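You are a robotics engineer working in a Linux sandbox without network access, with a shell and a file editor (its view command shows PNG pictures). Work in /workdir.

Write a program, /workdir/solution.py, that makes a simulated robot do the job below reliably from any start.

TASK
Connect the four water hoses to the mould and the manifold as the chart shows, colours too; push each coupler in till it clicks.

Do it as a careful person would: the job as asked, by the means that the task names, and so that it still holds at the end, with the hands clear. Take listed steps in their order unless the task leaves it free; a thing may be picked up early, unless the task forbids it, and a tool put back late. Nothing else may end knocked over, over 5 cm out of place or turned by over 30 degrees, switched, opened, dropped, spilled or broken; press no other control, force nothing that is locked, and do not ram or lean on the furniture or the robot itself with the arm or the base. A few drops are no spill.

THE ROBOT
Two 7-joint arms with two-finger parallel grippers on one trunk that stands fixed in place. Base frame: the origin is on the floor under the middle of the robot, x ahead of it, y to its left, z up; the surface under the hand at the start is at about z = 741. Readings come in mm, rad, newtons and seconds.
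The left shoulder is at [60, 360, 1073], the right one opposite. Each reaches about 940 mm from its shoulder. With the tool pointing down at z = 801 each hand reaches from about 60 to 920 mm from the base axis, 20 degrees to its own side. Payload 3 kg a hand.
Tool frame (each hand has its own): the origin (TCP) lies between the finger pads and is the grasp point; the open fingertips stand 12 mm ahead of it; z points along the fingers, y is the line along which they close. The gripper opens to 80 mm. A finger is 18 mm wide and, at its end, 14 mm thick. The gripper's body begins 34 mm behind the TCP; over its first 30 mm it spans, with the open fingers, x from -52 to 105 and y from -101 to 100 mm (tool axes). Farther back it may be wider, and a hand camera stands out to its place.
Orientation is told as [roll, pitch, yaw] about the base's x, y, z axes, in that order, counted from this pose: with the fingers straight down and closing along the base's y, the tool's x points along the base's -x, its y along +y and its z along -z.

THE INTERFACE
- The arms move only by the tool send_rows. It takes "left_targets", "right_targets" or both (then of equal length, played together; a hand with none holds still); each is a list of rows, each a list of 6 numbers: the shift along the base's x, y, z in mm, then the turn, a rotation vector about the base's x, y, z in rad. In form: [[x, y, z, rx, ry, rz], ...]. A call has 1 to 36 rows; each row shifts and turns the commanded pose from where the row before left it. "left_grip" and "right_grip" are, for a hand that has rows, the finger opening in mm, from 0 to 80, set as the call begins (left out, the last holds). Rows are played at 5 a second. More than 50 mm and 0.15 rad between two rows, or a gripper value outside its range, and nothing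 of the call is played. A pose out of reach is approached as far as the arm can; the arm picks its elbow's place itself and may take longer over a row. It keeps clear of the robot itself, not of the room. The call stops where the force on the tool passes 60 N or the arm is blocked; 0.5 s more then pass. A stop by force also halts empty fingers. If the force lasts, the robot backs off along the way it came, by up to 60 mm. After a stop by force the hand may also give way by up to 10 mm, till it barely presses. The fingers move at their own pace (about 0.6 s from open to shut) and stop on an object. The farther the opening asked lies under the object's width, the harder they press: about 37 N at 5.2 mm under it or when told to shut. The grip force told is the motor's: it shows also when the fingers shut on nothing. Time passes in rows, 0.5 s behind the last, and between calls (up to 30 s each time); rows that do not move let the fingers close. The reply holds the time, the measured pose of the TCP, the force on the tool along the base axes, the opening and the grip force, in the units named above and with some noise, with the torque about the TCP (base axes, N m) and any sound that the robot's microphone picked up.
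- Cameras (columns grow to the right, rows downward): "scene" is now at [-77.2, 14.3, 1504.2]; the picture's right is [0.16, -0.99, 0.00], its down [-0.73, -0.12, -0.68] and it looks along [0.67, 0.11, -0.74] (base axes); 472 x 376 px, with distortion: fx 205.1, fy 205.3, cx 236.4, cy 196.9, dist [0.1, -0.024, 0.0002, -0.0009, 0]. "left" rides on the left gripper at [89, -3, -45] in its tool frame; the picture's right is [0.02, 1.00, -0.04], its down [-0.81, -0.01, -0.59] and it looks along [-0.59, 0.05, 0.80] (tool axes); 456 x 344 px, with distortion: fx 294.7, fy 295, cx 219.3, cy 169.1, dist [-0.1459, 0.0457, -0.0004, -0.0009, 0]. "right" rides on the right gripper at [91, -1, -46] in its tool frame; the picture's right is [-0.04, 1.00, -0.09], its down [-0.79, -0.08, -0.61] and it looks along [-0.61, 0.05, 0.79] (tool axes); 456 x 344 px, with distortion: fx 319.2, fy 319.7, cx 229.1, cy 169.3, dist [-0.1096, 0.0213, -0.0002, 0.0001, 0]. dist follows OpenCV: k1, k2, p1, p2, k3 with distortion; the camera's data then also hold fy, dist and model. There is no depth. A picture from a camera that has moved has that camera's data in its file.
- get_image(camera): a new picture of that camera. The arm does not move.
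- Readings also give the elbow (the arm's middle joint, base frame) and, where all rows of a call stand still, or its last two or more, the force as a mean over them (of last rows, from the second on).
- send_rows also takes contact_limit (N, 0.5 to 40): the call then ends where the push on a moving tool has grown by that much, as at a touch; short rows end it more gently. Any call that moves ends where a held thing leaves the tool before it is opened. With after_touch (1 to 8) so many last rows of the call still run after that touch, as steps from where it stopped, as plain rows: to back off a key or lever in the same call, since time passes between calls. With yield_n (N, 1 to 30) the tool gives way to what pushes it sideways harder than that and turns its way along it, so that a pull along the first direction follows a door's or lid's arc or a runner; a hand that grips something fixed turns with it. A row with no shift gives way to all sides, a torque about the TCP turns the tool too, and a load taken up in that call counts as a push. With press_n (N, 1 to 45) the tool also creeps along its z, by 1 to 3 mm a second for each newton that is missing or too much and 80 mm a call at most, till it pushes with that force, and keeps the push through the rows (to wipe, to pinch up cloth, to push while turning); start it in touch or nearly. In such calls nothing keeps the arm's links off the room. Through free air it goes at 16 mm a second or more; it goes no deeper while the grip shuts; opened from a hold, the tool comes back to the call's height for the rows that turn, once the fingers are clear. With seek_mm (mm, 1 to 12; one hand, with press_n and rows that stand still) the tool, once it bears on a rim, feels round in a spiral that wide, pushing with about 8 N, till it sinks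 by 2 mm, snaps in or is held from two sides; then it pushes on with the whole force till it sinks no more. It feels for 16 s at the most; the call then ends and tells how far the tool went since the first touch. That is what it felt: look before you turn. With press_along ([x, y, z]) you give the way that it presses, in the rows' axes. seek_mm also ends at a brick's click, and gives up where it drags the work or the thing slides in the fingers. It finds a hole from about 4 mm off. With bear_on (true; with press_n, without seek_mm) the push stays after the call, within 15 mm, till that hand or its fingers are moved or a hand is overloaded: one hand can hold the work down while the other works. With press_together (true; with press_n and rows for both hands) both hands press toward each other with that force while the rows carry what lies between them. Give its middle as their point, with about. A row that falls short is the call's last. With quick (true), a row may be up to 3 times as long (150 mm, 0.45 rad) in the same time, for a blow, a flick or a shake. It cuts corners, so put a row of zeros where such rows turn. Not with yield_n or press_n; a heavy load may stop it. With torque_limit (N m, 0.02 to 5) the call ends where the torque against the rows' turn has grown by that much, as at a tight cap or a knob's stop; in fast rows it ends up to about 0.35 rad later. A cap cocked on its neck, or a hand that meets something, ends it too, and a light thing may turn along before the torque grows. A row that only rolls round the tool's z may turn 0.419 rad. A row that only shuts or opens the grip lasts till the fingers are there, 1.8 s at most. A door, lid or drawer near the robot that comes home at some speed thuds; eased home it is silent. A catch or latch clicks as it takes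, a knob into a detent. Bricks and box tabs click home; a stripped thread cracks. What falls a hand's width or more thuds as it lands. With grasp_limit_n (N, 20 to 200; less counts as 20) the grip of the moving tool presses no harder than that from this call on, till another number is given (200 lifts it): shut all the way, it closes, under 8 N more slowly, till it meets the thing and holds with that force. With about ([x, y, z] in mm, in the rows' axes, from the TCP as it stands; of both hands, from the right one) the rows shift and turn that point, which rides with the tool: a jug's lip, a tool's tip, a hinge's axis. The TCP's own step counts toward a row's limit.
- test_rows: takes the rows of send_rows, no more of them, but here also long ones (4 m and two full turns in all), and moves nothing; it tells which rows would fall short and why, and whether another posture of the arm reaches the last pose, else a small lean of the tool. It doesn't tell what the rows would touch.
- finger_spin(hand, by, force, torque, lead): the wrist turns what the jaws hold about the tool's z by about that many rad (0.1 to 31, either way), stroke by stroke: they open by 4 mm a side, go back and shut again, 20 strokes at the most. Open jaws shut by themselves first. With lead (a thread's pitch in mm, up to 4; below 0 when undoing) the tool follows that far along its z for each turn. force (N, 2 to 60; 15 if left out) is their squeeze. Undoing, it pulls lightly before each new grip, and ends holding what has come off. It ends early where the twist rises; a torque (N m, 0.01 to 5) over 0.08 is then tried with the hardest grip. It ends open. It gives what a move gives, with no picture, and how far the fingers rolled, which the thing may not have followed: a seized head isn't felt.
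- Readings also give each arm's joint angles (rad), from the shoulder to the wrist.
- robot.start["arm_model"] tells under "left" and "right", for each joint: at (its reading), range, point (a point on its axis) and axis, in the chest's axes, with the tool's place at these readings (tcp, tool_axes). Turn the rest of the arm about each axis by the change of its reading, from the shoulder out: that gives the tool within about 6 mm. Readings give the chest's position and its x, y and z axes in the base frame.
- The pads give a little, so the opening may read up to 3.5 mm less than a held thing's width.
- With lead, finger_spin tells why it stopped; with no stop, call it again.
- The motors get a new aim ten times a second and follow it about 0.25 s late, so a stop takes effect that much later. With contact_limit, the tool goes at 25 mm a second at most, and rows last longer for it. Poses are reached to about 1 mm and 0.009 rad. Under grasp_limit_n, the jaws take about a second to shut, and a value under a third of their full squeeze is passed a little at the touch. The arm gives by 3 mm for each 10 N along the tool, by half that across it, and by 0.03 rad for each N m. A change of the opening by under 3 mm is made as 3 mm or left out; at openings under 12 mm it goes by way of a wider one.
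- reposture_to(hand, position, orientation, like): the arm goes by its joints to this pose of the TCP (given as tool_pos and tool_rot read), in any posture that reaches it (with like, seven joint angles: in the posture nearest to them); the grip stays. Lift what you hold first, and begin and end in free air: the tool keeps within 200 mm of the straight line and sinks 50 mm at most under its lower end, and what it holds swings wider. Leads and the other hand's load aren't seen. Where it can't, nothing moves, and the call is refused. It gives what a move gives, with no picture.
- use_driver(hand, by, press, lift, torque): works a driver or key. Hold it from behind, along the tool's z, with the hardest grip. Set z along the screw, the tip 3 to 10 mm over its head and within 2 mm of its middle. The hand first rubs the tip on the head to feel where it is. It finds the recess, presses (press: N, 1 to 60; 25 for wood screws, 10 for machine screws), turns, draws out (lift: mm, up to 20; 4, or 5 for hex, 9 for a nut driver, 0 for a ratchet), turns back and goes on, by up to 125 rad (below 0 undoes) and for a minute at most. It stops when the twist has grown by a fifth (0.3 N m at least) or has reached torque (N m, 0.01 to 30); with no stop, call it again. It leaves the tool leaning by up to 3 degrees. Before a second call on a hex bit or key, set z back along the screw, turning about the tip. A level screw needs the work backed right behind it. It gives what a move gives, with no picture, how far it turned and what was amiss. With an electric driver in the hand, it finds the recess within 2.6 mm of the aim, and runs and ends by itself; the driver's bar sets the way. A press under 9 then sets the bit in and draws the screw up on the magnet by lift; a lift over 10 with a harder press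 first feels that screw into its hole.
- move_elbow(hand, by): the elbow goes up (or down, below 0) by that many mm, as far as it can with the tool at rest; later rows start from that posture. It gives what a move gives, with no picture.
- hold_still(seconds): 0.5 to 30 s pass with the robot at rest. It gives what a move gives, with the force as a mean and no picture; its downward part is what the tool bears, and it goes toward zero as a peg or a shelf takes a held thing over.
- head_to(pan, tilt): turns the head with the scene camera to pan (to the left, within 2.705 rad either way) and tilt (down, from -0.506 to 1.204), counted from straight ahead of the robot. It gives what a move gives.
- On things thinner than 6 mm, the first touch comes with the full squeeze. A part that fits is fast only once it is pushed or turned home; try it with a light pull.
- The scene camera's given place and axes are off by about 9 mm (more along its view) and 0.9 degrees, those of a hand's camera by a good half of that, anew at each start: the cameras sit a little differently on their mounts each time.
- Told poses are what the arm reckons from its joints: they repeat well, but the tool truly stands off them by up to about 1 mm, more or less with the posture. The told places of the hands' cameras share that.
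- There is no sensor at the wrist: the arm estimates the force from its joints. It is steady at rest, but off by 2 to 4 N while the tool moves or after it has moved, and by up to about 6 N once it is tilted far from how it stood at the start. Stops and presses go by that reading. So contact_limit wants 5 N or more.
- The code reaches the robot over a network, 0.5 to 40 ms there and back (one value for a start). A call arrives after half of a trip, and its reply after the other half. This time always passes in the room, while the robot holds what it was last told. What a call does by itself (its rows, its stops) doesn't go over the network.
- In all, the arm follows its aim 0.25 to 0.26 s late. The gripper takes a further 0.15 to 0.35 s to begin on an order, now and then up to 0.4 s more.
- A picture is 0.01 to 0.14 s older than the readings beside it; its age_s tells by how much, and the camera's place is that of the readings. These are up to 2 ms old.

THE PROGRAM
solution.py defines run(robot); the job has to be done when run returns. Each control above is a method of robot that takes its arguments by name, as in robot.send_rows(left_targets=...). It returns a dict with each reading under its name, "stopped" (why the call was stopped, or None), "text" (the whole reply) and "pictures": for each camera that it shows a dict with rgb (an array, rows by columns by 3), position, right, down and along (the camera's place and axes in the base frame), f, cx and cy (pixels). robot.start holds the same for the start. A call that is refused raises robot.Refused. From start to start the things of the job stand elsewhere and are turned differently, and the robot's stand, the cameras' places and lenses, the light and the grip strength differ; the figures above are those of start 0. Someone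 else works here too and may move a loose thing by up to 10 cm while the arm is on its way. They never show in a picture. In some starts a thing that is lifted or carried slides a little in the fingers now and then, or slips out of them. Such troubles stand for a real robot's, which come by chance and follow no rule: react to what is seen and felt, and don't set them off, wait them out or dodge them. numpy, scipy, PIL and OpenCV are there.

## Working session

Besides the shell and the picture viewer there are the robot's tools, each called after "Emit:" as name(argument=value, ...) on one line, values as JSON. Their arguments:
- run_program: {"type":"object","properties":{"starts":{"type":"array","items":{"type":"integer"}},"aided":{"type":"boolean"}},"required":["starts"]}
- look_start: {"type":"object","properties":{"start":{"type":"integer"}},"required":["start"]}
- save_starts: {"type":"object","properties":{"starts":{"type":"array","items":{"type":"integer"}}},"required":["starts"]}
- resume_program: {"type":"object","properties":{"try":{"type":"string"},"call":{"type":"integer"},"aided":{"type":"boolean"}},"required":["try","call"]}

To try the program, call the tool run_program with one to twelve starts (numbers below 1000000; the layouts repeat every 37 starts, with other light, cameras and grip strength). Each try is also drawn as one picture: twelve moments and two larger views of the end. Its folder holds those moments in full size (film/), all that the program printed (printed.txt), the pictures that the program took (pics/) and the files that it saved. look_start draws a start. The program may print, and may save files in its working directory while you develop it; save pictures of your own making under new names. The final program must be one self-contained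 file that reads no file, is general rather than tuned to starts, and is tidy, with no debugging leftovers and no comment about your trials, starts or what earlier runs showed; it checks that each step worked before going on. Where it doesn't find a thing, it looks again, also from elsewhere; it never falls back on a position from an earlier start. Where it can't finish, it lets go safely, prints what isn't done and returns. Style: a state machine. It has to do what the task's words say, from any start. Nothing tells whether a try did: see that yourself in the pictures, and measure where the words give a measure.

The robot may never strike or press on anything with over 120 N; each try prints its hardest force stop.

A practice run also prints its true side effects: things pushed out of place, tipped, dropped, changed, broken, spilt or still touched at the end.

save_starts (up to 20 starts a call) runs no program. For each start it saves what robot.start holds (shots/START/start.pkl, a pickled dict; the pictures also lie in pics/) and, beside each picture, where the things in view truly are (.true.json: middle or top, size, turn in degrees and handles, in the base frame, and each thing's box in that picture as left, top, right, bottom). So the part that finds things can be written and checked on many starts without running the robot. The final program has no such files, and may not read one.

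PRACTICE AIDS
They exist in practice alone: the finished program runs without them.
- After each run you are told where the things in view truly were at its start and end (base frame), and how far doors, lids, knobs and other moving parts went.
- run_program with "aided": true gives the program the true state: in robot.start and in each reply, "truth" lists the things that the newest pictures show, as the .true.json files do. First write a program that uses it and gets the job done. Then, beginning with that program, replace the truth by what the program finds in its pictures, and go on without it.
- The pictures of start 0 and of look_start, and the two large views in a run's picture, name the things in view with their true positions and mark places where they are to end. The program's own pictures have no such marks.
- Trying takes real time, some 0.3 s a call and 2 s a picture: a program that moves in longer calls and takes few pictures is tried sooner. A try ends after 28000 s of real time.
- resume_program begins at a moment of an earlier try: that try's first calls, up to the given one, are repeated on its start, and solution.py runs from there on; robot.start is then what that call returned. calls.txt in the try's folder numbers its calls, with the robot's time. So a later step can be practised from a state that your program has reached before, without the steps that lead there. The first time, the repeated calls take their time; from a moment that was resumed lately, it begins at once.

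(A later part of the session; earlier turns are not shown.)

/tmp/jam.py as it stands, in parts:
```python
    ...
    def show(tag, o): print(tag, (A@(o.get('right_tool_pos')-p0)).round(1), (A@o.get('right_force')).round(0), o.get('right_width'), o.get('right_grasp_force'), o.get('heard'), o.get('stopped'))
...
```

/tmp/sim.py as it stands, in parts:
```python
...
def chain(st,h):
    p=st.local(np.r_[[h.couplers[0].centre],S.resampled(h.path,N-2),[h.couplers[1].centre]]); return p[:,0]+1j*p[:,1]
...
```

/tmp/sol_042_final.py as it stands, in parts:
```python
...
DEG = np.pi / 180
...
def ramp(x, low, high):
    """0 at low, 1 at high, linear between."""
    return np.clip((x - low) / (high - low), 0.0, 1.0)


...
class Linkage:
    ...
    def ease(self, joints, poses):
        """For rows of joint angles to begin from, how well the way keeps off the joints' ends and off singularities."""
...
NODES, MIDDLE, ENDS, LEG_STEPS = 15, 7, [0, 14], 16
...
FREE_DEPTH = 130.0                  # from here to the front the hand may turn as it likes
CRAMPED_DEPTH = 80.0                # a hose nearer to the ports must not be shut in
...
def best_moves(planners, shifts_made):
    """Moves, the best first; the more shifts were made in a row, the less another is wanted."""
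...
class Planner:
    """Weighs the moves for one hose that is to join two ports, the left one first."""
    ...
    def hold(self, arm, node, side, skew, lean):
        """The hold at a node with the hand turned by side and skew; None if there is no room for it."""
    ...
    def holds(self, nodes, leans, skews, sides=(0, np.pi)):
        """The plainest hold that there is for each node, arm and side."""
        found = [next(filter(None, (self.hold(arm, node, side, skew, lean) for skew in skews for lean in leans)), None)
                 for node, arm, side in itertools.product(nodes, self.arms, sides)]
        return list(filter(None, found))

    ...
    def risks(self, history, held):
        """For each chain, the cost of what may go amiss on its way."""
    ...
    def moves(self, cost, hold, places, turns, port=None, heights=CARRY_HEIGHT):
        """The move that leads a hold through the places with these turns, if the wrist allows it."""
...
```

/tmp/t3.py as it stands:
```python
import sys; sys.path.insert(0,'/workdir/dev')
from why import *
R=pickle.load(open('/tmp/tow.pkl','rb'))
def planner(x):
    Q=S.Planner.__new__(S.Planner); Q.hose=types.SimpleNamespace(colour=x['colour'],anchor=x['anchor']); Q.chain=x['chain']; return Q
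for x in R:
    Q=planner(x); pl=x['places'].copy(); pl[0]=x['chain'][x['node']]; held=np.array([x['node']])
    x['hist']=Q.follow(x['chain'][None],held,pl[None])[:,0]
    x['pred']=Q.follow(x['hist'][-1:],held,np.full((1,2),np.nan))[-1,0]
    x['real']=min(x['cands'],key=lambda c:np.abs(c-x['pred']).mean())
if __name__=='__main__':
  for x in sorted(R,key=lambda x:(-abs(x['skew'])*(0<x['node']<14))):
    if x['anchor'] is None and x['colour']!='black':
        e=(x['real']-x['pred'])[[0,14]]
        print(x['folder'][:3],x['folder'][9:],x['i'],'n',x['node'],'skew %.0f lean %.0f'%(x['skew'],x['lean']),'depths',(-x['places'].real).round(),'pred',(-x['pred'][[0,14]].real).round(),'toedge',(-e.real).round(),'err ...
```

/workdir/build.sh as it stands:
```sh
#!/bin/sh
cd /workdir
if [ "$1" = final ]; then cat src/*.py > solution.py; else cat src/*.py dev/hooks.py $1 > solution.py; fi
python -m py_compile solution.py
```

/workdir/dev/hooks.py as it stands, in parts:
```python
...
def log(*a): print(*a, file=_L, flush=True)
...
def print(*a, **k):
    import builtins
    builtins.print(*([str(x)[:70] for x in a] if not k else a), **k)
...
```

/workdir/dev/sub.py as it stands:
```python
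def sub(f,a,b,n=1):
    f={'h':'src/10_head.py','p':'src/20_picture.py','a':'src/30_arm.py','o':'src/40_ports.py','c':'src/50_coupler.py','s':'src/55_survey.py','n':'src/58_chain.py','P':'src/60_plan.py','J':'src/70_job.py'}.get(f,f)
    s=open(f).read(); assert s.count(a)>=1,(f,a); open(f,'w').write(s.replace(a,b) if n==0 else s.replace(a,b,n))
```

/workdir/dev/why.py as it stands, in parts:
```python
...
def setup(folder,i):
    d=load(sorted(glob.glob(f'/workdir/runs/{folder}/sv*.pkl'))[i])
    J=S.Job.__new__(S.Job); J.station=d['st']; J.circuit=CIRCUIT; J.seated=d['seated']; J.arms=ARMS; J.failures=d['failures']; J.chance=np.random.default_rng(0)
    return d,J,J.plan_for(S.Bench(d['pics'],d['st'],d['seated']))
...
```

```bash
cd /workdir && PYTHONPATH=dev python - <<'EOF'
from sub import sub
sub('P','''    def risks(self, history, held):
        """For each chain, the cost of what may go amiss on its way."""''','''    def risks(self, history, held, swing=0.0):
        """For each chain, the cost of what may go amiss on its way; its ends may swing that much wider."""''')
sub('P','''        doubt = np.minimum(0.1 * np.cumsum(np.abs(steps), axis=0), 50)''','''        doubt = np.minimum(0.1 * np.cumsum(np.abs(steps), axis=0), 50) + swing''')
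sub('P','''        """Moves that tow the hose over the bench."""''','''        """Moves that tow the hose over the bench; a kink is taken out as soon as the hand is free to turn."""''')
sub('P','''        costs = (base_cost + self.risks(history, held) + np.abs(np.diff(places)).sum(1) / 3000''','''        swings = np.array([[90 * hold.kink ** 2] for hold in holds])
        costs = (base_cost + self.risks(history, held, swings) + np.abs(np.diff(places)).sum(1) / 3000''')
sub('P','''                yield from self.moves(cost, hold, way, (turning - hold.kink) * [0, 0, 1, 1])''','''                free = complex(min(way[0].real, -FREE_DEPTH), way[0].imag)
                yield from self.moves(cost, hold, [way[0], free, free, *way[1:]], np.r_[0, 0, turning - hold.kink])''')
EOF
./build.sh; python dev/whyf.py 042_start615 703 322 786 3 6 5 7; python dev/why.py 020_start37 0 022_start74 0 023_start111 0 022_start83 0 034_start34 3 040_start358 1 | grep -E "==|chosen"; sed -n '/def go/,/def look/p' src/30_arm.py; grep -n "def poses_along" -A14 src/*.py
```

```text
295_left.png [-144.  -25.  161.]
298_left.png [-157.   33.  160.]
321_left.png [-39.  -7. 476.]
blue 1 [-169.-277.j -100. -65.j   -6.+138.j]
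black 2 [ -77.+282.j -250.+344.j  -74.+401.j]
black 2 [-116.-532.j -268.-425.j  -84.-384.j]
  chosen 0 4.3 R blue n8 port None lean 30 open 49 -86,-35@10 -130,-35@10 -130,-35@60 -130,-35@68 -215,-53@70 -233,-71@74
  chosen 0 3.6 L blue n6 port None lean -15 open 29 -112,-95@95 -130,-95@95 -130,-95@70 -130,-95@70 -283,-104@77 -166,-114@78
  chosen 1 3.4 L blue n6 port None lean 15 open 29 -112,-95@275 -130,-95@275 -130,-95@250 -235,-95@255 -229,-115@255 -222,-136@255
  chosen 0 4.1 L blue n8 port None lean -15 open 49 -86,-35@190 -130,-35@190 -130,-35@240 -130,-35@248 -184,-53@248 -237,-70@253
== 020_start37 0 {}
  chosen 0 2.0 L blue n12 port None lean -28 open 0 -78,76@180 -130,76@180
== 022_start74 0 {}
  chosen 0 2.0 L blue n12 port None lean -28 open 0 -79,82@180 -130,82@180
== 023_start111 0 {}
  chosen 0 2.0 L blue n12 port None lean -28 open 0 -79,82@180 -130,82@180
== 022_start83 0 {}
  chosen 0 1.9 R blue n2 port None lean 0 open 49 -63,-288@-205 -130,-288@-205 -130,-288@-255 -171,-288@-274 -204,-332@-277 -224,-375@-279
== 034_start34 3 {}
  chosen 0 2.0 L red n11 port None lean -15 open 29 -68,42@209 -130,42@209 -130,42@234 -130,42@225 -172,52@239 -215,63@249
== 040_start358 1 {}
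  chosen 0 1.9 L blue n5 port None lean 0 open 29 -129,-125@118 -130,-125@118 -130,-125@118 -130,-125@117 -184,-155@115 -238,-185@115
    def go(self, *poses, step=35.0, turn=0.14, **options):
        """Move through the poses; True if the tool has arrived at the last."""
        for pose in poses:
            rows = rows_through([self.pose, pose], step, turn)
            free = self.play(rows, **options)
            self.aim = Pose(pose.point, (self.aim.yaw + pose.yaw) / 2, pose.pitch)
            miss = self.pose.row_to(pose)
            if not free or np.linalg.norm(miss[:3]) > 6 or np.linalg.norm(miss[3:]) > 0.05:
                self.aim = self.pose
                return False
            self.aim = pose
        return True

    def must_go(self, *poses, **options):
        if not self.go(*poses, **options):
            raise Setback(f"the {self.name} hand did not arrive ({self.reply['stopped'] or 'fell short'})")

    @property
    def is_cramped(self):
        return self.linkage.slack(self.reading("joint angles")) < 0.05

    def take_posture(self, joints):
        """Go to the park pose by the joints; False if the robot finds no way there."""
        for _ in range(3):
            with suppress(self.robot.Refused):
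                self._take(self.robot.reposture_to(hand=self.name, position=self.park.point.tolist(),
                                                   orientation=[0.0, 0.0, 0.0], like=joints.tolist()))
                self.aim = self.park
                return True
        return False

    def trim(self, tolerance=0.5):
        """Take out what is left between the tool's pose and its aim, unless it bears on something."""
        for _ in range(4):
            miss = self.pose.row_to(self.aim)
            is_there = np.linalg.norm(miss[:3]) < tolerance and np.linalg.norm(miss[3:]) < 0.012
            if is_there or np.linalg.norm(self.force) > 8:
                break
            self.play([(0.8 * miss).tolist()] + self.REST)

    def can_go(self, *poses):
        path = [self.aim, *poses]
        rows = next(r for r in (rows_through(path, 80.0 * k, 0.3 * k) for k in range(1, 12)) if len(r) <= 36)
        try:
            return "fall short" not in self.robot.test_rows(**{f"{self.name}_targets": rows})["text"]
        except self.robot.Refused:
            return False

        self.play(self.REST * 5, grip=opening)
        return self.width

    def look(self):
src/30_arm.py:37:def poses_along(poses, step, turn):
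src/30_arm.py-38-    """The way through the poses, cut into pieces of at most step mm and turn rad."""
src/30_arm.py-39-    way = [poses[0]]
src/30_arm.py-40-    for start, end in zip(poses, poses[1:]):
src/30_arm.py-41-        change = end.vector - start.vector
src/30_arm.py-42-        count = int(np.ceil(max(np.linalg.norm(change[:3]) / step, np.abs(change[3:]).sum() / turn, 1)))
src/30_arm.py-43-        way += [Pose(v[:3], *v[3:]) for v in np.linspace(start.vector, end.vector, count + 1)[1:]]
src/30_arm.py-44-    return way
src/30_arm.py-45-
src/30_arm.py-46-
src/30_arm.py-47-def rows_through(poses, step, turn):
src/30_arm.py-48-    way = poses_along(poses, step, turn)
src/30_arm.py-49-    return [start.row_to(end).tolist() for start, end in zip(way, way[1:])]
src/30_arm.py-50-
src/30_arm.py-51-
```

Emit:
run_program(starts=[615,652,83,34])

```text
start 615: the program ran to its end; ended at 1144 s after 640 calls; force stops 0; side effects: ww blue hose b on the floor; picture: runs/046_start615/film.png
truly, at the start (base frame, mm): blue water hose middle [693.0, 127.0, 739.0]; blue hose coupler middle [706.0, 347.0, 742.0], turned 5.0 degrees; blue hose coupler middle [612.0, -77.0, 742.0], turned 145.0 degrees; red water hose middle [602.0, 105.0, 746.0]; red hose coupler middle [525.0, 313.0, 743.0], turned 34.0 degrees; red hose coupler middle [645.0, -115.0, 744.0], turned -176.0 degrees; black water hose middle [530.0, 299.0, 739.0]; black hose coupler middle [626.0, 358.0, 742.0], turned -82.0 degrees; black hose coupler middle [643.0, 312.0, 742.0], turned -60.0 degrees; black water hose middle [538.0, -247.0, 739.0]; black hose coupler middle [656.0, -186.0, 742.0], turned -85.0 degrees; black hose coupler middle [634.0, -335.0, 742.0], turned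 -108.0 degrees
truly, at the end (base frame, mm): blue water hose middle [382.0, 121.0, 18.0]; blue hose coupler middle [192.0, 82.0, 56.0], turned 82.0 degrees; red water hose middle [608.0, -25.0, 767.0]; red hose coupler middle [715.0, 82.0, 786.0], turned -87.0 degrees; red hose coupler middle [725.0, -120.0, 786.0], turned -87.0 degrees; black water hose middle [596.0, 268.0, 773.0]; black hose coupler middle [703.0, 322.0, 786.0], turned -87.0 degrees; black hose coupler middle [708.0, 226.0, 786.0], turned -87.0 degrees; black water hose middle [603.0, 197.0, 770.0]; black hose coupler middle [706.0, 274.0, 786.0], turned -87.0 degrees; black hose coupler middle [713.0, 130.0, 786.0], turned -87.0 degrees
Giving up: no loose coupler can be found or reached
Not done: blue hose to 4, blue hose to SUPPLY

start 652: the program ran to its end; ended at 1128 s after 573 calls; force stops 0; side effects: none; picture: runs/046_start652/film.png
truly, at the start (base frame, mm): blue water hose middle [705.0, 129.0, 739.0]; blue hose coupler middle [706.0, 349.0, 742.0], turned 7.0 degrees; blue hose coupler middle [614.0, -61.0, 742.0], turned 129.0 degrees; red water hose middle [614.0, 112.0, 745.0]; red hose coupler middle [518.0, 310.0, 743.0], turned 42.0 degrees; red hose coupler middle [639.0, -106.0, 744.0], turned 171.0 degrees; black water hose middle [528.0, 296.0, 739.0]; black hose coupler middle [622.0, 346.0, 742.0], turned -88.0 degrees; black hose coupler middle [643.0, 312.0, 742.0], turned -61.0 degrees; black water hose middle [537.0, -246.0, 739.0]; black hose coupler middle [656.0, -185.0, 742.0], turned -86.0 degrees; black hose coupler middle [633.0, -334.0, 742.0], turned -108.0 degrees
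truly, at the end (base frame, mm): blue water hose middle [608.0, 57.0, 768.0]; blue hose coupler middle [710.0, 178.0, 786.0], turned -87.0 degrees; blue hose coupler middle [722.0, -54.0, 786.0], turned -87.0 degrees; red water hose middle [609.0, -22.0, 763.0]; red hose coupler middle [715.0, 83.0, 786.0], turned -87.0 degrees; red hose coupler middle [725.0, -120.0, 786.0], turned -87.0 degrees; black water hose middle [596.0, 268.0, 774.0]; black hose coupler middle [703.0, 322.0, 786.0], turned -87.0 degrees; black hose coupler middle [708.0, 226.0, 786.0], turned -87.0 degrees; black water hose middle [603.0, 197.0, 772.0]; black hose coupler middle [706.0, 274.0, 786.0], turned -87.0 degrees; black hose coupler middle [713.0, 130.0, 786.0], turned -87.0 degrees
All four hoses are connected.

start 83: the program ran to its end; ended at 881 s after 502 calls; force stops 0; side effects: none; picture: runs/046_start83/film.png
truly, at the start (base frame, mm): blue water hose middle [652.0, -126.0, 747.0]; blue hose coupler middle [689.0, 93.0, 751.0], turned -13.0 degrees; blue hose coupler middle [672.0, -345.0, 751.0], turned -167.0 degrees; red water hose middle [582.0, -76.0, 747.0]; red hose coupler middle [598.0, 146.0, 751.0], turned -8.0 degrees; red hose coupler middle [605.0, -298.0, 751.0], turned -171.0 degrees; black water hose middle [654.0, 298.0, 747.0]; black hose coupler middle [788.0, 337.0, 751.0], turned -94.0 degrees; black hose coupler middle [714.0, 175.0, 751.0], turned -132.0 degrees; black water hose middle [644.0, -424.0, 747.0]; black hose coupler middle [758.0, -379.0, 751.0], turned -92.0 degrees; black hose coupler middle [749.0, -498.0, 751.0], turned -107.0 degrees
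truly, at the end (base frame, mm): blue water hose middle [618.0, -134.0, 774.0]; blue hose coupler middle [736.0, -29.0, 794.0], turned -96.0 degrees; blue hose coupler middle [712.0, -261.0, 794.0], turned -96.0 degrees; red water hose middle [604.0, -214.0, 776.0]; red hose coupler middle [705.0, -327.0, 794.0], turned -96.0 degrees; black water hose middle [637.0, 77.0, 782.0]; black hose coupler middle [751.0, 114.0, 794.0], turned -96.0 degrees; black hose coupler middle [741.0, 18.0, 794.0], turned -96.0 degrees; black water hose middle [633.0, 6.0, 779.0]; black hose coupler middle [746.0, 66.0, 794.0], turned -96.0 degrees; black hose coupler middle [731.0, -77.0, 794.0], turned -96.0 degrees
All four hoses are connected.

start 34: the program ran to its end; ended at 1418 s after 799 calls; force stops 0; side effects: none; picture: runs/046_start34/film.png
truly, at the start (base frame, mm): blue water hose middle [606.0, -169.0, 748.0]; blue hose coupler middle [608.0, 54.0, 752.0], turned 5.0 degrees; blue hose coupler middle [631.0, -390.0, 752.0], turned -166.0 degrees; red water hose middle [581.0, -124.0, 751.0]; red hose coupler middle [703.0, 62.0, 752.0], turned -38.0 degrees; red hose coupler middle [496.0, -330.0, 752.0], turned 160.0 degrees; black water hose middle [715.0, 223.0, 748.0]; black hose coupler middle [825.0, 180.0, 752.0], turned -138.0 degrees; black hose coupler middle [763.0, 111.0, 752.0], turned -133.0 degrees; black water hose middle [514.0, -471.0, 748.0]; black hose coupler middle [618.0, -513.0, 752.0], turned -131.0 degrees; black hose coupler middle [596.0, -544.0, 752.0], turned -112.0 degrees
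truly, at the end (base frame, mm): blue water hose middle [560.0, -191.0, 774.0]; blue hose coupler middle [680.0, -88.0, 795.0], turned -97.0 degrees; blue hose coupler middle [652.0, -319.0, 795.0], turned -97.0 degrees; red water hose middle [544.0, -270.0, 778.0]; red hose coupler middle [668.0, -183.0, 795.0], turned -97.0 degrees; red hose coupler middle [644.0, -385.0, 795.0], turned -97.0 degrees; black water hose middle [583.0, 20.0, 783.0]; black hose coupler middle [697.0, 55.0, 795.0], turned -97.0 degrees; black hose coupler middle [686.0, -40.0, 795.0], turned -97.0 degrees; black water hose middle [577.0, -51.0, 780.0]; black hose coupler middle [691.0, 7.0, 795.0], turned -97.0 degrees; black hose coupler middle [674.0, -135.0, 795.0], turned -97.0 degrees
Setback: it slipped out of the fingers
All four hoses are connected.
```

```bash
cd /workdir && grep -E "choose|RAISED|END|call " runs/046_start615/log.txt | head -30; grep -E "choose|RAISED|END" runs/046_start652/log.txt | head -14; python dev/why.py 046_start615 0 1 2 3 4 5 6 7 8| grep -E "==|chosen"
```

```text
73 choose t=107 cpu7 right blue node 2 anchor None port None cost 2.1 lean -28 skew 0 route [ -60 -226]@-180 [-130 -226]@-180
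100 choose t=166 cpu7 right red node 0 anchor None port 7 cost 1.6 lean 25 skew 0 route [-136 -316]@-85 [-135 -320]@-85 [-130 -422]@0 [-130 -322]@0
    call 125 stopped=None heard=None F=[-8.8, -1.7, 4.8] at [ -18.1 -322.6   58.4] w=18.9
    call 126 stopped=None heard=snap F=[-35.2, -10.3, 8.1] at [ -17.  -322.7   58.2] w=18.9
144 choose t=281 cpu28 left black node 7 anchor None port None cost 2.5 lean 0 skew 0 route [-276  -75]@294 [-190  -75]@294 [-130  340]@270 [-70 340]@270 [-70 340]@270 [-192  340]@270 [-245  340]@270
188 choose t=379 cpu0 
201 choose t=405 cpu0 left red node 0 anchor 7 port 5 cost 0.4 lean 25 skew 0 route [-145  -21]@65 [-144  -17]@65 [-130 -120]@0 [-130 -120]@0
    call 227 stopped=it sank and bears again, or is held from two sides heard=None F=[-2.8, 0.7, -1.2] at [ -17.1 -120.    58.7] w=18.9
    call 228 stopped=None heard=snap F=[-28.8, 6.7, 2.3] at [ -15.6 -120.    58.6] w=18.9
246 choose t=507 cpu46 left blue node 6 anchor None port None cost 4.1 lean -15 skew -50 route [-88 -40]@191 [-130  -40]@191 [-130  -40]@241 [-130  -40]@244 [-187  -47]@248 [-244  -55]@260
    call 270 stopped=None heard=thud, thud F=[0.8, -1.6, -1.1] at [-243.4  -55.6   58.8] w=80.0
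285 choose t=568 cpu0 
298 choose t=611 cpu20 left black node 7 anchor None port None cost 1.6 lean 0 skew 0 route [-268 -429]@77 [-190 -429]@77 [-130   60]@90 [-95  60]@90 [-95  60]@90 [-217   60]@90 [-269   60]@90
341 choose t=704 cpu0 
354 choose t=726 cpu1 left black node 14 anchor None port 4 cost 0.5 lean 25 skew 0 route [-103    7]@5 [-130    7]@5 [-130  -72]@0 [-130  -72]@0
    call 376 stopped=it sank and bears again, or is held from two sides heard=snap F=[3.6, -3.2, -4.2] at [-16.7 -71.8  58.9] w=18.9
393 choose t=785 cpu0 
406 choose t=810 cpu0 left black node 0 anchor 4 port 1 cost 0.4 lean 25 skew 0 route [-117   85]@50 [-130   88]@50 [-130   72]@0 [-130   72]@0
    call 433 stopped=it sank and bears again, or is held from two sides heard=snap F=[-2.2, -0.1, -1.7] at [-14.6  71.9  58.6] w=18.9
450 choose t=872 cpu0 
463 choose t=895 cpu1 left black node 0 anchor None port 2 cost 0.8 lean 25 skew 0 route [-82 274]@-3 [-130  274]@-3 [-130  124]@0 [-130   24]@0
    call 485 stopped=it sank and bears again, or is held from two sides heard=None F=[-2.7, -1.0, -1.3] at [-17.2  24.4  58.9] w=18.9
    call 486 stopped=None heard=snap F=[-30.4, 3.5, 2.1] at [-15.8  24.2  58.9] w=18.9
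504 choose t=966 cpu0 
517 choose t=987 cpu0 left black node 0 anchor 2 port 0 cost 0.4 lean 25 skew 0 route [-148  195]@65 [-146  199]@65 [-130  120]@0 [-130  120]@0
    call 543 stopped=it sank and bears again, or is held from two sides heard=snap F=[0.4, -1.1, -1.3] at [-15.5 120.2  59.4] w=18.9
560 choose t=1050 cpu0 
573 choose t=1063 cpu0 
586 choose t=1079 cpu0 
599 choose t=1093 cpu0 
73 choose t=109 cpu7 right blue node 12 anchor None port None cost 2.2 lean -28 skew 0 route [ -41 -221]@-180 [-130 -221]@-180
99 choose t=163 cpu1 left red node 14 anchor None port 5 cost 0.9 lean 25 skew 0 route [-179  117]@95 [-250  121]@95 [-250   80]@47 [-130 -120]@0
146 choose t=249 cpu0 right red node 0 anchor 5 port 7 cost 1.0 lean 25 skew 0 route [ -77 -242]@-10 [-130 -242]@-10 [-130 -322]@-0 [-130 -322]@-0
188 choose t=312 cpu0 
201 choose t=366 cpu46 left blue node 6 anchor None port None cost 4.6 lean 15 skew 25 route [-116  -92]@276 [-130  -92]@276 [-130  -92]@251 [-142  -92]@252 [-174 -126]@254 [-206 -160]@257
239 choose t=434 cpu0 right blue node 14 anchor None port 6 cost 0.6 lean 25 skew 0 route [-198 -347]@-78 [-310 -351]@-78 [-310 -257]@-78 [-130 -257]@-0
279 choose t=510 cpu0 left blue node 0 anchor 6 port 3 cost 0.4 lean 25 skew 0 route [-113   18]@42 [-130   20]@42 [-130  -24]@0 [-130  -24]@0
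321 choose t=601 cpu20 left black node 7 anchor None port None cost 2.5 lean 0 skew 0 route [-251   80]@292 [-190   80]@292 [-130  320]@270 [-70 320]@270 [-70 320]@270 [-193  320]@270 [-246  320]@270
361 choose t=721 cpu20 left black node 7 anchor None port None cost 1.7 lean 0 skew 0 route [-269 -426]@75 [-190 -426]@75 [-145   80]@30 [-145   80]@30 [-145   80]@30 [-206  186]@30 [-233  232]@30
401 choose t=825 cpu1 left black node 0 anchor None port 4 cost 0.5 lean 25 skew 0 route [-185   66]@-55 [-183   63]@-55 [-190   28]@-0 [-130  -72]@-0
440 choose t=900 cpu0 left black node 0 anchor 4 port 1 cost 0.4 lean 25 skew 0 route [-116  104]@50 [-130  107]@50 [-130   72]@0 [-130   72]@0
487 choose t=978 cpu1 left black node 14 anchor None port 2 cost 0.7 lean 25 skew 0 route [-81 274]@5 [-130  274]@5 [-130  124]@5 [-130   24]@0
526 choose t=1056 cpu0 left black node 0 anchor 2 port 0 cost 0.4 lean 25 skew 0 route [-171  229]@72 [-170  233]@72 [-130  120]@0 [-130  120]@0
END moves 12 setbacks 0 seated 8
== 046_start615 0 {}
  chosen 0 2.1 R blue n2 port None lean -28 open 0 -60,-226@-180 -130,-226@-180
== 046_start615 1 {}
  chosen 0 1.6 R red n0 port 7 lean 25 open 29 -136,-316@-85 -135,-320@-85 -130,-422@0 -130,-322@0
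== 046_start615 2 {7: 'red'}
  chosen 0 2.5 L black n7 port None lean 0 open 29 -276,-75@294 -190,-75@294 -130,340@270 -70,340@270 -70,340@270 -192,340@270 -245,340@270
== 046_start615 3 {7: 'red'}
  chosen 0 0.4 L red n0 port 5 lean 25 open 29 -145,-22@65 -143,-19@65 -130,-120@0 -130,-120@0
== 046_start615 4 {7: 'red'}
  chosen 0 0.4 L red n0 port 5 lean 25 open 29 -145,-21@65 -144,-17@65 -130,-120@0 -130,-120@0
== 046_start615 5 {5: 'red', 7: 'red'}
  chosen 0 4.3 R blue n6 port None lean 30 open 49 -88,-40@11 -130,-40@11 -130,-40@61 -209,-40@74 -221,-53@71 -233,-65@74
== 046_start615 6 {5: 'red', 7: 'red'}
  chosen 0 1.2 L black n7 port None lean 0 open 29 -269,-428@77 -190,-428@77 -145,80@30 -145,80@30 -145,80@30 -206,185@30 -232,231@30
== 046_start615 7 {5: 'red', 7: 'red'}
  chosen 0 1.2 L black n7 port None lean 0 open 29 -268,-429@77 -190,-429@77 -145,80@30 -145,80@30 -145,80@30 -206,186@30 -232,231@30
== 046_start615 8 {5: 'red', 7: 'red'}
  chosen 0 0.5 L black n0 port 4 lean 25 open 29 -104,7@-3 -130,7@-3 -130,-72@-3 -130,-72@-0
```

View /workdir/v/m.png

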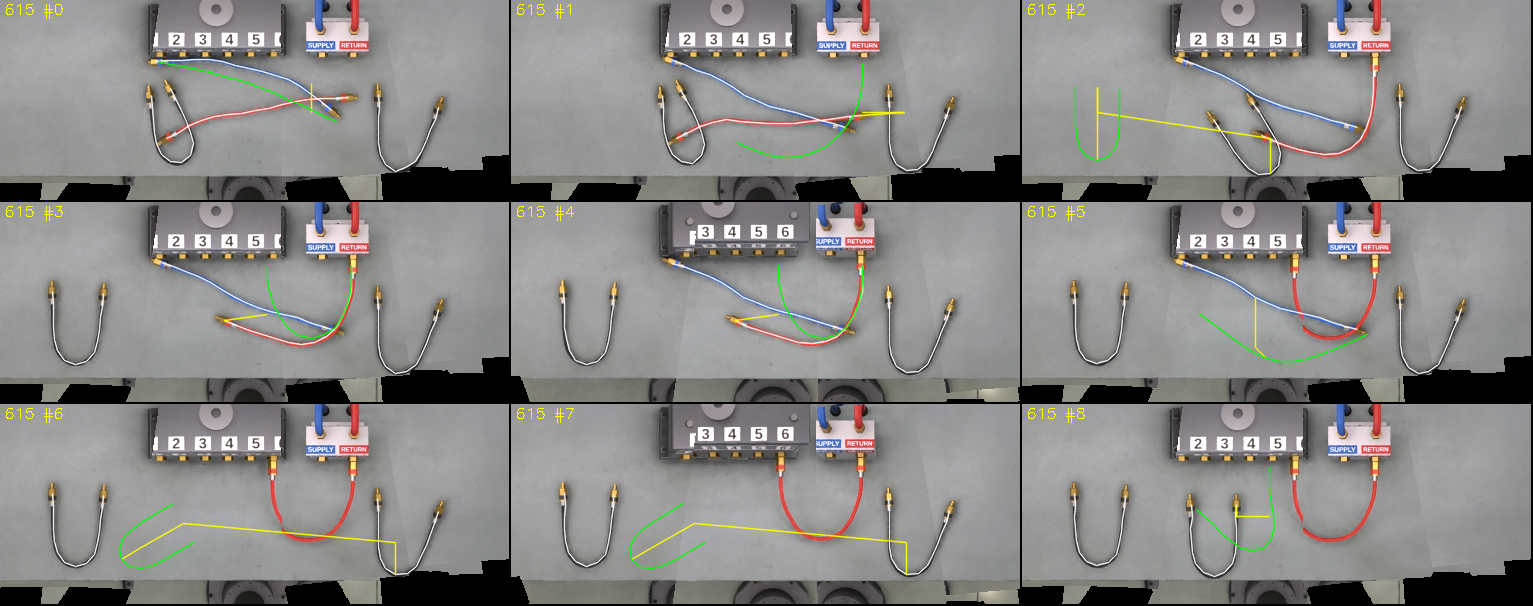

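```bash
cd /workdir && awk '$1>=255 && $1<=271' runs/046_start615/joints.txt | cut -d'|' -f1,2,4 | awk '{print $1,$(NF-4),$(NF-3),$(NF-2),$NF}'; cat runs/045_start615/solution.py | tail -20; grep -A3 "246 choose" runs/046_start615/log.txt
```

```text
255 628.6 188.3 874.7 80.0
257 633.9 158.3 848.3 49.0
258 635.5 159.1 780.0 49.0
259 634.4 158.9 749.2 49.0
260 634.3 159.0 749.2 6.4
261 634.5 159.2 793.8 6.4
262 593.7 156.4 828.5 6.4
263 593.0 157.0 828.3 6.4
264 591.9 156.3 829.0 6.4
265 537.3 146.4 829.1 6.4
266 480.1 135.9 829.4 6.4
267 480.1 136.1 752.4 6.4
268 480.1 136.0 752.5 30.4
269 480.3 135.1 792.8 30.4
270 480.4 135.2 792.7 80.0
271 480.1 136.0 940.3 80.0
import numpy as np
def run(robot):
    o=robot.start
    print(o['left_tool_pos'], o['left_tool_rot'], o['left_force'], o['left_width'], o.get('heard'))
    robot.get_image(camera='scene'); robot.get_image(camera='left')
246 choose t=507 cpu46 left blue node 6 anchor None port None cost 4.1 lean -15 skew -50 route [-88 -40]@191 [-130  -40]@191 [-130  -40]@241 [-130  -40]@244 [-187  -47]@248 [-244  -55]@260
    hose [-87.2 -40.    5.5] [-0.9  0.4 -0.5]
249 take_hose t=521 cpu0 w 6.4
    call 270 stopped=None heard=thud, thud F=[0.8, -1.6, -1.1] at [-243.4  -55.6   58.8] w=80.0
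```

```bash
cd /workdir && cat > solution.py <<'EOF'
import numpy as np
def run(robot):
    robot.head_to(pan=0.15, tilt=0.95)
    robot.get_image(camera='scene')
    for d,n in (((0,0,45,0),5),((-41,-3,35,0),6),((0,0,0,50),9),((0,0,0,3),1),((-55,-10,0,4),6),((-57,-10,0,12),6),((0,0,-77,0),15)):
        o=robot.send_rows(left_targets=[[d[0]/n,d[1]/n,d[2]/n,0,0,np.radians(d[3])/n]]*n+[[0]*6], contact_limit=15)
        print(o['left_tool_pos'], o['left_width'])
        robot.get_image(camera='scene')
EOF
```

```text
(no output)
```

Emit:
resume_program(try="046_start615", call=260)

```text
start 615: the program ran to its end; ended at 541 s after 16 calls; force stops 0; side effects: ww blue hose is still touched; picture: runs/047_start615/film.png
truly, at the start (base frame, mm): blue water hose middle [693.0, 127.0, 739.0]; blue hose coupler middle [706.0, 347.0, 742.0], turned 5.0 degrees; blue hose coupler middle [612.0, -77.0, 742.0], turned 145.0 degrees; red water hose middle [602.0, 105.0, 746.0]; red hose coupler middle [525.0, 313.0, 743.0], turned 34.0 degrees; red hose coupler middle [645.0, -115.0, 744.0], turned -176.0 degrees; black water hose middle [530.0, 299.0, 739.0]; black hose coupler middle [626.0, 358.0, 742.0], turned -82.0 degrees; black hose coupler middle [643.0, 312.0, 742.0], turned -60.0 degrees; black water hose middle [538.0, -247.0, 739.0]; black hose coupler middle [656.0, -186.0, 742.0], turned -85.0 degrees; black hose coupler middle [634.0, -335.0, 742.0], turned -108.0 degrees
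truly, at the end (base frame, mm): blue water hose middle [461.0, 132.0, 712.0]; blue hose coupler middle [557.0, 308.0, 742.0], turned 149.0 degrees; red water hose middle [608.0, -25.0, 767.0]; red hose coupler middle [715.0, 82.0, 786.0], turned -87.0 degrees; red hose coupler middle [725.0, -120.0, 786.0], turned -87.0 degrees; black water hose middle [520.0, 532.0, 739.0]; black hose coupler middle [630.0, 594.0, 742.0], turned -86.0 degrees; black hose coupler middle [631.0, 472.0, 742.0], turned -93.0 degrees; black water hose middle [538.0, -247.0, 739.0]; black hose coupler middle [656.0, -186.0, 742.0], turned -85.0 degrees; black hose coupler middle [634.0, -335.0, 742.0], turned -108.0 degrees
[633.9, 159.1, 793.9] 6.4
[593.6, 156.1, 828.4] 6.4
[593.7, 156.2, 828.8] 6.4
[593.3, 156.2, 828.3] 6.4
[538.5, 146.0, 828.4] 6.4
[481.5, 136.4, 828.8] 6.4
[481.1, 136.0, 752.6] 6.4
```

```bash
cd /workdir && cp /tmp/sol_042_final.py solution.py && python - <<'EOF'
import cv2,glob,numpy as np
fs=sorted(glob.glob('runs/047_start615/pics/*scene.png'),key=lambda f:int(f.split('/')[-1].split('_')[0]))
print([f.split('/')[-1] for f in fs])
fs=fs[-8:]
ims=[cv2.resize(cv2.imread(f)[110:240,140:330],None,fx=2,fy=2,interpolation=cv2.INTER_CUBIC) for f in fs]
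cv2.imwrite('v/s.png',np.vstack([np.hstack(ims[:4]),np.hstack(ims[4:])]))
EOF
```

```text
['300_scene.png', '302_scene.png', '304_scene.png', '306_scene.png', '308_scene.png', '310_scene.png', '312_scene.png', '314_scene.png']
```

View /workdir/v/s.png

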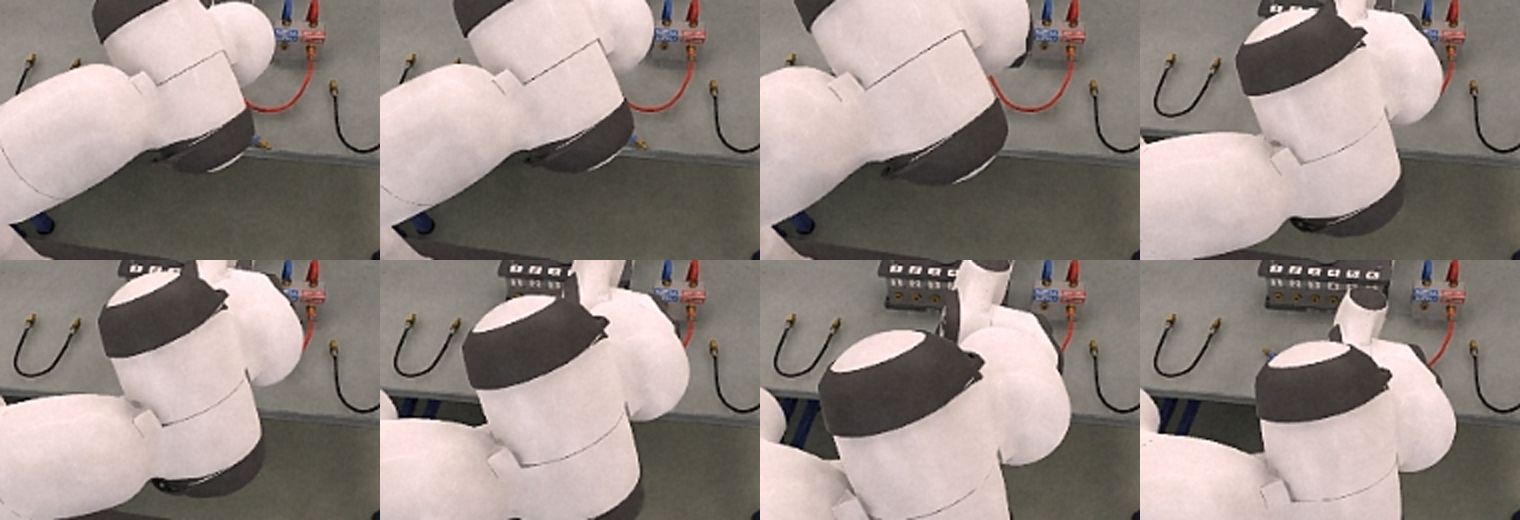

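```bash
cd /workdir && PYTHONPATH=dev python - <<'EOF'
from sub import sub
sub('P','''        swings = np.array([[90 * hold.kink ** 2] for hold in holds])
''','''        swings = np.array([self.swing(hold) for hold in holds])
''')
sub('P','''    def risks(self, history, held, swing=0.0):''','''    def swing(self, hold):
        """How far the hold's kink swings each end toward the bench's edge; a long part gives by bending."""
        levers = self.chain[ENDS] - self.chain[hold.node]
        turns = np.sign(hold.kink) * np.maximum(abs(hold.kink) - np.abs(levers / 490) ** 2, 0)
        return np.maximum((levers - levers * np.exp(1j * turns)).real, 0)

    def risks(self, history, held, swing=0.0):''')
EOF
./build.sh; cat > /tmp/t4.py <<'EOF'
import sys; sys.path.insert(0,'/tmp'); sys.path.insert(0,'/workdir/dev')
from t3 import *
for x in R:
    if 0<x['node']<14 and abs(x['skew'])>1:
        Q=planner(x); e=(x['real']-x['pred'])[[0,14]]
        print(x['folder'],x['i'],x['colour'],x['anchor'],'n',x['node'],'skew %.0f'%x['skew'],'toedge',(-e.real).round(),'swing',Q.swing(types.SimpleNamespace(node=x['node'],kink=x['skew']*DEG)).round())
for f,i in (('046_start615',5),('046_start652',4)):
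    d,J,Ps=setup(f,i)
    P=min(Ps,key=S.Planner.place_in_line)
    print(f,P.depth,[(h.arm.name[0],h.node,round(h.kink/DEG)) for h in P.holds([*P.seen_ends,*range(2,13)],S.TOW_LEANS,S.SKEWS)])
    for seed in range(3):
        for P in Ps: P.chance=np.random.default_rng(seed)
        for k,m in enumerate(S.itertools.islice(S.best_moves(Ps,0),80)):
            if ease(m)>=.15: print('  chosen',k,show(m)); break
EOF
python /tmp/t4.py
```

```text
020_start37 0 blue None n 6 skew 50 toedge [31. 66.] swing [  0. 138.]
020_start52 1 red None n 10 skew -25 toedge [ 15. -29.] swing [4. 0.]
020_start52 7 blue 3 n 2 skew 25 toedge [-4. -0.] swing [ 0. 33.]
020_start56 1 red None n 2 skew 25 toedge [-10.  11.] swing [0. 0.]
020_start57 14 blue 3 n 2 skew -25 toedge [-26.   0.] swing [23.  0.]
020_start57 17 red 7 n 5 skew -50 toedge [24.  0.] swing [  0. 127.]
021_start94 27 blue 3 n 8 skew 50 toedge [15.  0.] swing [  0. 106.]
021_start94 35 blue 3 n 2 skew -25 toedge [23.  0.] swing [0. 0.]
021_start97 5 red 5 n 5 skew 50 toedge [-60.   0.] swing [ 0. 82.]
022_start74 0 blue None n 6 skew 50 toedge [ 45. 136.] swing [  0. 139.]
022_start83 0 blue None n 3 skew 25 toedge [-11.   4.] swing [0. 0.]
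022_start96 0 blue None n 2 skew 25 toedge [-5.  0.] swing [0. 0.]
023_start111 0 blue None n 6 skew 50 toedge [44. 79.] swing [  0. 139.]
023_start132 0 red None n 12 skew 25 toedge [-4. -3.] swing [0. 0.]
023_start132 1 blue None n 3 skew 25 toedge [-1. 24.] swing [0. 0.]
024_start130 0 red None n 3 skew 25 toedge [-6.  4.] swing [0. 0.]
034_start34 3 red None n 11 skew -25 toedge [1. 2.] swing [0. 0.]
034_start36 2 red None n 3 skew -25 toedge [15. 20.] swing [0. 0.]
040_start358 1 blue None n 3 skew 25 toedge [-12.  47.] swing [0. 7.]
046_start615 91.15034948077593 [('l', 4, -50), ('l', 5, -50), ('r', 5, -50), ('l', 6, -50), ('l', 6, -50), ('r', 6, -50), ('r', 6, -50), ('l', 7, 50), ('l', 7, -50), ('r', 7, 50), ('r', 7, -50), ('l', 8, 25), ('l', 8, 50), ('r', 8, 25), ('r', 8, 50), ('l', 11, 0), ('l', 11, 0), ('r', 11, 0), ('r', 11, 0), ('l', 12, 0), ('l', 12, 0), ('r', 12, 0), ('r', 12, 0)]
  chosen 0 5.1 L blue n8 port None lean 30 open 29 -113,-100@276 -130,-100@276 -130,-100@251 -156,-100@253 -181,-136@255 -205,-172@257
  chosen 0 3.9 L blue n7 port None lean 30 open 49 -101,-69@297 -130,-69@297 -130,-69@247 -235,-69@263 -233,-40@260 -232,-10@256
  chosen 0 2.9 L blue n8 port None lean 30 open 29 -113,-100@276 -130,-100@276 -130,-100@251 -235,-100@264 -283,-122@274 -147,-144@255
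046_start652 91.94598993926508 [('l', 2, 0), ('l', 2, 0), ('r', 2, 0), ('r', 2, 0), ('l', 3, 0), ('l', 3, 0), ('r', 3, 0), ('r', 3, 0), ('l', 6, 25), ('l', 6, 25), ('r', 6, 25), ('r', 6, 25), ('l', 7, 50), ('l', 7, 50), ('r', 7, 50), ('r', 7, 50), ('l', 8, -50), ('l', 8, -50), ('r', 8, -50), ('r', 8, -50), ('l', 9, -50), ('r', 9, -50), ('l', 10, -50)]
  chosen 0 4.6 R blue n2 port None lean 0 open 29 -145,-217@-103 -145,-217@-103 -145,-217@-103 -145,-217@-102 -161,-223@-104 -178,-230@-107
  chosen 0 5.6 R blue n6 port None lean 15 open 29 -116,-92@-85 -130,-92@-85 -130,-92@-110 -193,-92@-106 -193,-162@-102 -194,-232@-100
  chosen 0 5.0 L blue n3 port None lean 0 open 29 -137,-185@77 -137,-185@77 -137,-185@77 -137,-185@74 -148,-204@73 -159,-224@72
```

```bash
cd /workdir && nproc && PYTHONPATH=dev python - <<'EOF'
from sub import sub
sub('P','''        if self.hose.anchor is not None or self.is_free_u or self.depth > CRAMPED_DEPTH:
            return
''','''        if self.hose.anchor is not None or self.is_free_u:
            return
        base_cost += 1.2 * ramp(self.depth - CRAMPED_DEPTH, 0, 25)
''')
EOF
./build.sh; cat > /tmp/t5.py <<'EOF'
import sys; sys.path.insert(0,'/workdir/dev')
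from why import *
import re, multiprocessing as mp
jobs=[]
for f in sorted(glob.glob('/workdir/runs/0[2-4]*/log.txt')):
    folder=f.split('/')[-2]
    if int(folder[:3])<22: continue
    svs=[int(s[-8:-4]) for s in sorted(glob.glob(f'/workdir/runs/{folder}/sv*.pkl'))]
    for l in open(f):
        m=re.match(r'(\d+) choose .* (blue|red) node (\d+) anchor None port (\w+) cost ([\d.]+) lean (\S+)',l)
        if m and float(m[5])>2.1 and svs: jobs.append((folder,sum(s<=int(m[1]) for s in svs)-1,m.groups()[1:]))
def do(j):
    try:
        d,J,Ps=setup(*j[:2])
        for k,m in enumerate(S.itertools.islice(S.best_moves(Ps,0),80)):
            if ease(m)>=.15: return f'{j} depth {m.planner.depth:.0f} -> {show(m)[:60]}'
    except Exception as e: return f'{j} {e!r}'
print(len(jobs))
with mp.Pool(4) as p:
    for r in p.imap(do,jobs): print(r,flush=True)
EOF
OMP_NUM_THREADS=1 timeout 560 python /tmp/t5.py
```

```text
2
30
('022_start117', 1, ('red', '0', 'None', '2.9', '25')) depth 94 -> 2.5 L red n0 port None lean 25 open 67 -72,-190@-27 -130,-19
('022_start134', 0, ('blue', '14', '6', '2.3', '25')) depth 24 -> 2.3 R blue n12 port None lean -28 open 0 -27,-219@-180 -130,
('022_start74', 0, ('blue', '6', 'None', '2.6', '0')) depth 69 -> 2.0 L blue n12 port None lean -28 open 0 -79,82@180 -130,82@
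('022_start83', 0, ('blue', '3', 'None', '2.5', '-15')) depth 80 -> 2.0 R blue n6 port None lean -28 open 0 -82,-162@-180 -130,-
('022_start95', 2, ('blue', '14', 'None', '2.9', '-15')) depth 87 -> 2.3 R blue n0 port None lean -15 open 67 -40,-296@-186 -130,
('022_start96', 0, ('blue', '2', 'None', '2.8', '0')) depth 80 -> 2.0 R blue n4 port None lean -28 open 0 -72,-207@-180 -130,-
('023_start111', 0, ('blue', '6', 'None', '2.7', '0')) depth 70 -> 2.0 L blue n12 port None lean -28 open 0 -79,82@180 -130,82@
('023_start132', 1, ('blue', '3', 'None', '2.7', '15')) depth 89 -> 2.4 R blue n4 port None lean -28 open 0 -77,-194@-180 -130,-
('023_start171', 0, ('blue', '0', '6', '3.3', '25')) depth 23 -> 2.2 R blue n2 port None lean -28 open 0 -32,-219@-180 -130,-
('023_start54', 1, ('red', '14', '5', '3.0', '25')) depth 231 -> 3.2 L red n14 port 5 lean 25 open 29 -235,179@93 -310,183@93
('024_start171', 0, ('blue', '14', '6', '3.2', '25')) depth 24 -> 2.2 R blue n12 port None lean -28 open 0 -33,-219@-180 -130,
('032_start25', 0, ('blue', '8', 'None', '2.2', '-28')) depth 26 -> 2.2 L blue n7 port None lean -28 open 0 -31,-75@180 -130,-75
('032_start25', 1, ('blue', '0', 'None', '2.5', '33')) depth 96 -> 2.1 R blue n0 port None lean 33 open 67 -32,-258@-2 -130,-26
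('032_start62', 0, ('blue', '8', 'None', '2.2', '-28')) depth 26 -> 2.2 L blue n7 port None lean -28 open 0 -31,-75@180 -130,-75
('032_start62', 1, ('blue', '0', 'None', '2.5', '25')) depth 97 -> 1.9 R blue n3 port None lean 0 open 29 -82,-184@-211 -130,-1
('034_start34', 3, ('red', '11', 'None', '2.4', '-15')) depth 114 -> 2.4 L red n11 port None lean -15 open 29 -68,42@209 -130,42@
('034_start34', 5, ('blue', '11', 'None', '2.4', '0')) depth 106 -> 1.8 R blue n8 port None lean 0 open 29 -140,-84@-279 -140,-8
('034_start71', 1, ('red', '14', '7', '2.3', '25')) depth 120 -> 2.1 R red n3 port None lean 0 open 29 -75,44@-155 -130,44@-1
('040_start108', 0, ('red', '0', '7', '2.2', '25')) depth 103 -> 2.2 R red n0 port 7 lean 25 open 29 -164,-284@-106 -165,-288
('040_start108', 2, ('blue', '0', '3', '3.5', '25')) depth 95 -> 3.7 R blue n0 port 3 lean 25 open 29 -119,108@82 -130,112@82
('040_start358', 0, ('blue', '8', 'None', '2.2', '-28')) depth 25 -> 2.2 L blue n7 port None lean -28 open 0 -29,-75@180 -130,-75
('040_start358', 1, ('blue', '3', 'None', '2.2', '0')) depth 100 -> 1.8 R blue n3 port None lean 0 open 29 -93,-179@-211 -130,-1
('040_start72', 2, ('blue', '8', 'None', '3.1', '0')) depth 117 -> 2.9 R blue n6 port None lean 0 open 29 -119,24@-70 -130,24@-
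('040_start72', 3, ('blue', '14', 'None', '3.3', '25')) depth 158 -> 2.1 R blue n14 port None lean 0 open 40 -98,-92@-227 -130,-9
('046_start34', 2, ('red', '11', 'None', '2.6', '30')) depth 116 -> 2.4 L red n11 port None lean -15 open 29 -72,43@208 -130,43@
('046_start34', 3, ('blue', '3', 'None', '2.4', '-15')) depth 106 -> 1.5 L blue n9 port None lean 0 open 29 -131,-48@254 -131,-48
('046_start615', 5, ('blue', '6', 'None', '4.1', '-15')) depth 91 -> 2.6 L blue n6 port None lean -28 open 0 -64,-40@180 -130,-40
('046_start652', 0, ('blue', '12', 'None', '2.2', '-28')) depth 27 -> 2.2 R blue n12 port None lean -28 open 0 -41,-221@-180 -130,
('046_start652', 4, ('blue', '6', 'None', '4.6', '15')) depth 92 -> 2.6 L blue n8 port None lean -28 open 0 -68,-34@180 -130,-34
('046_start83', 0, ('blue', '3', 'None', '2.4', '0')) depth 80 -> 2.0 R blue n9 port None lean -28 open 0 -78,-64@-180 -130,-6
```

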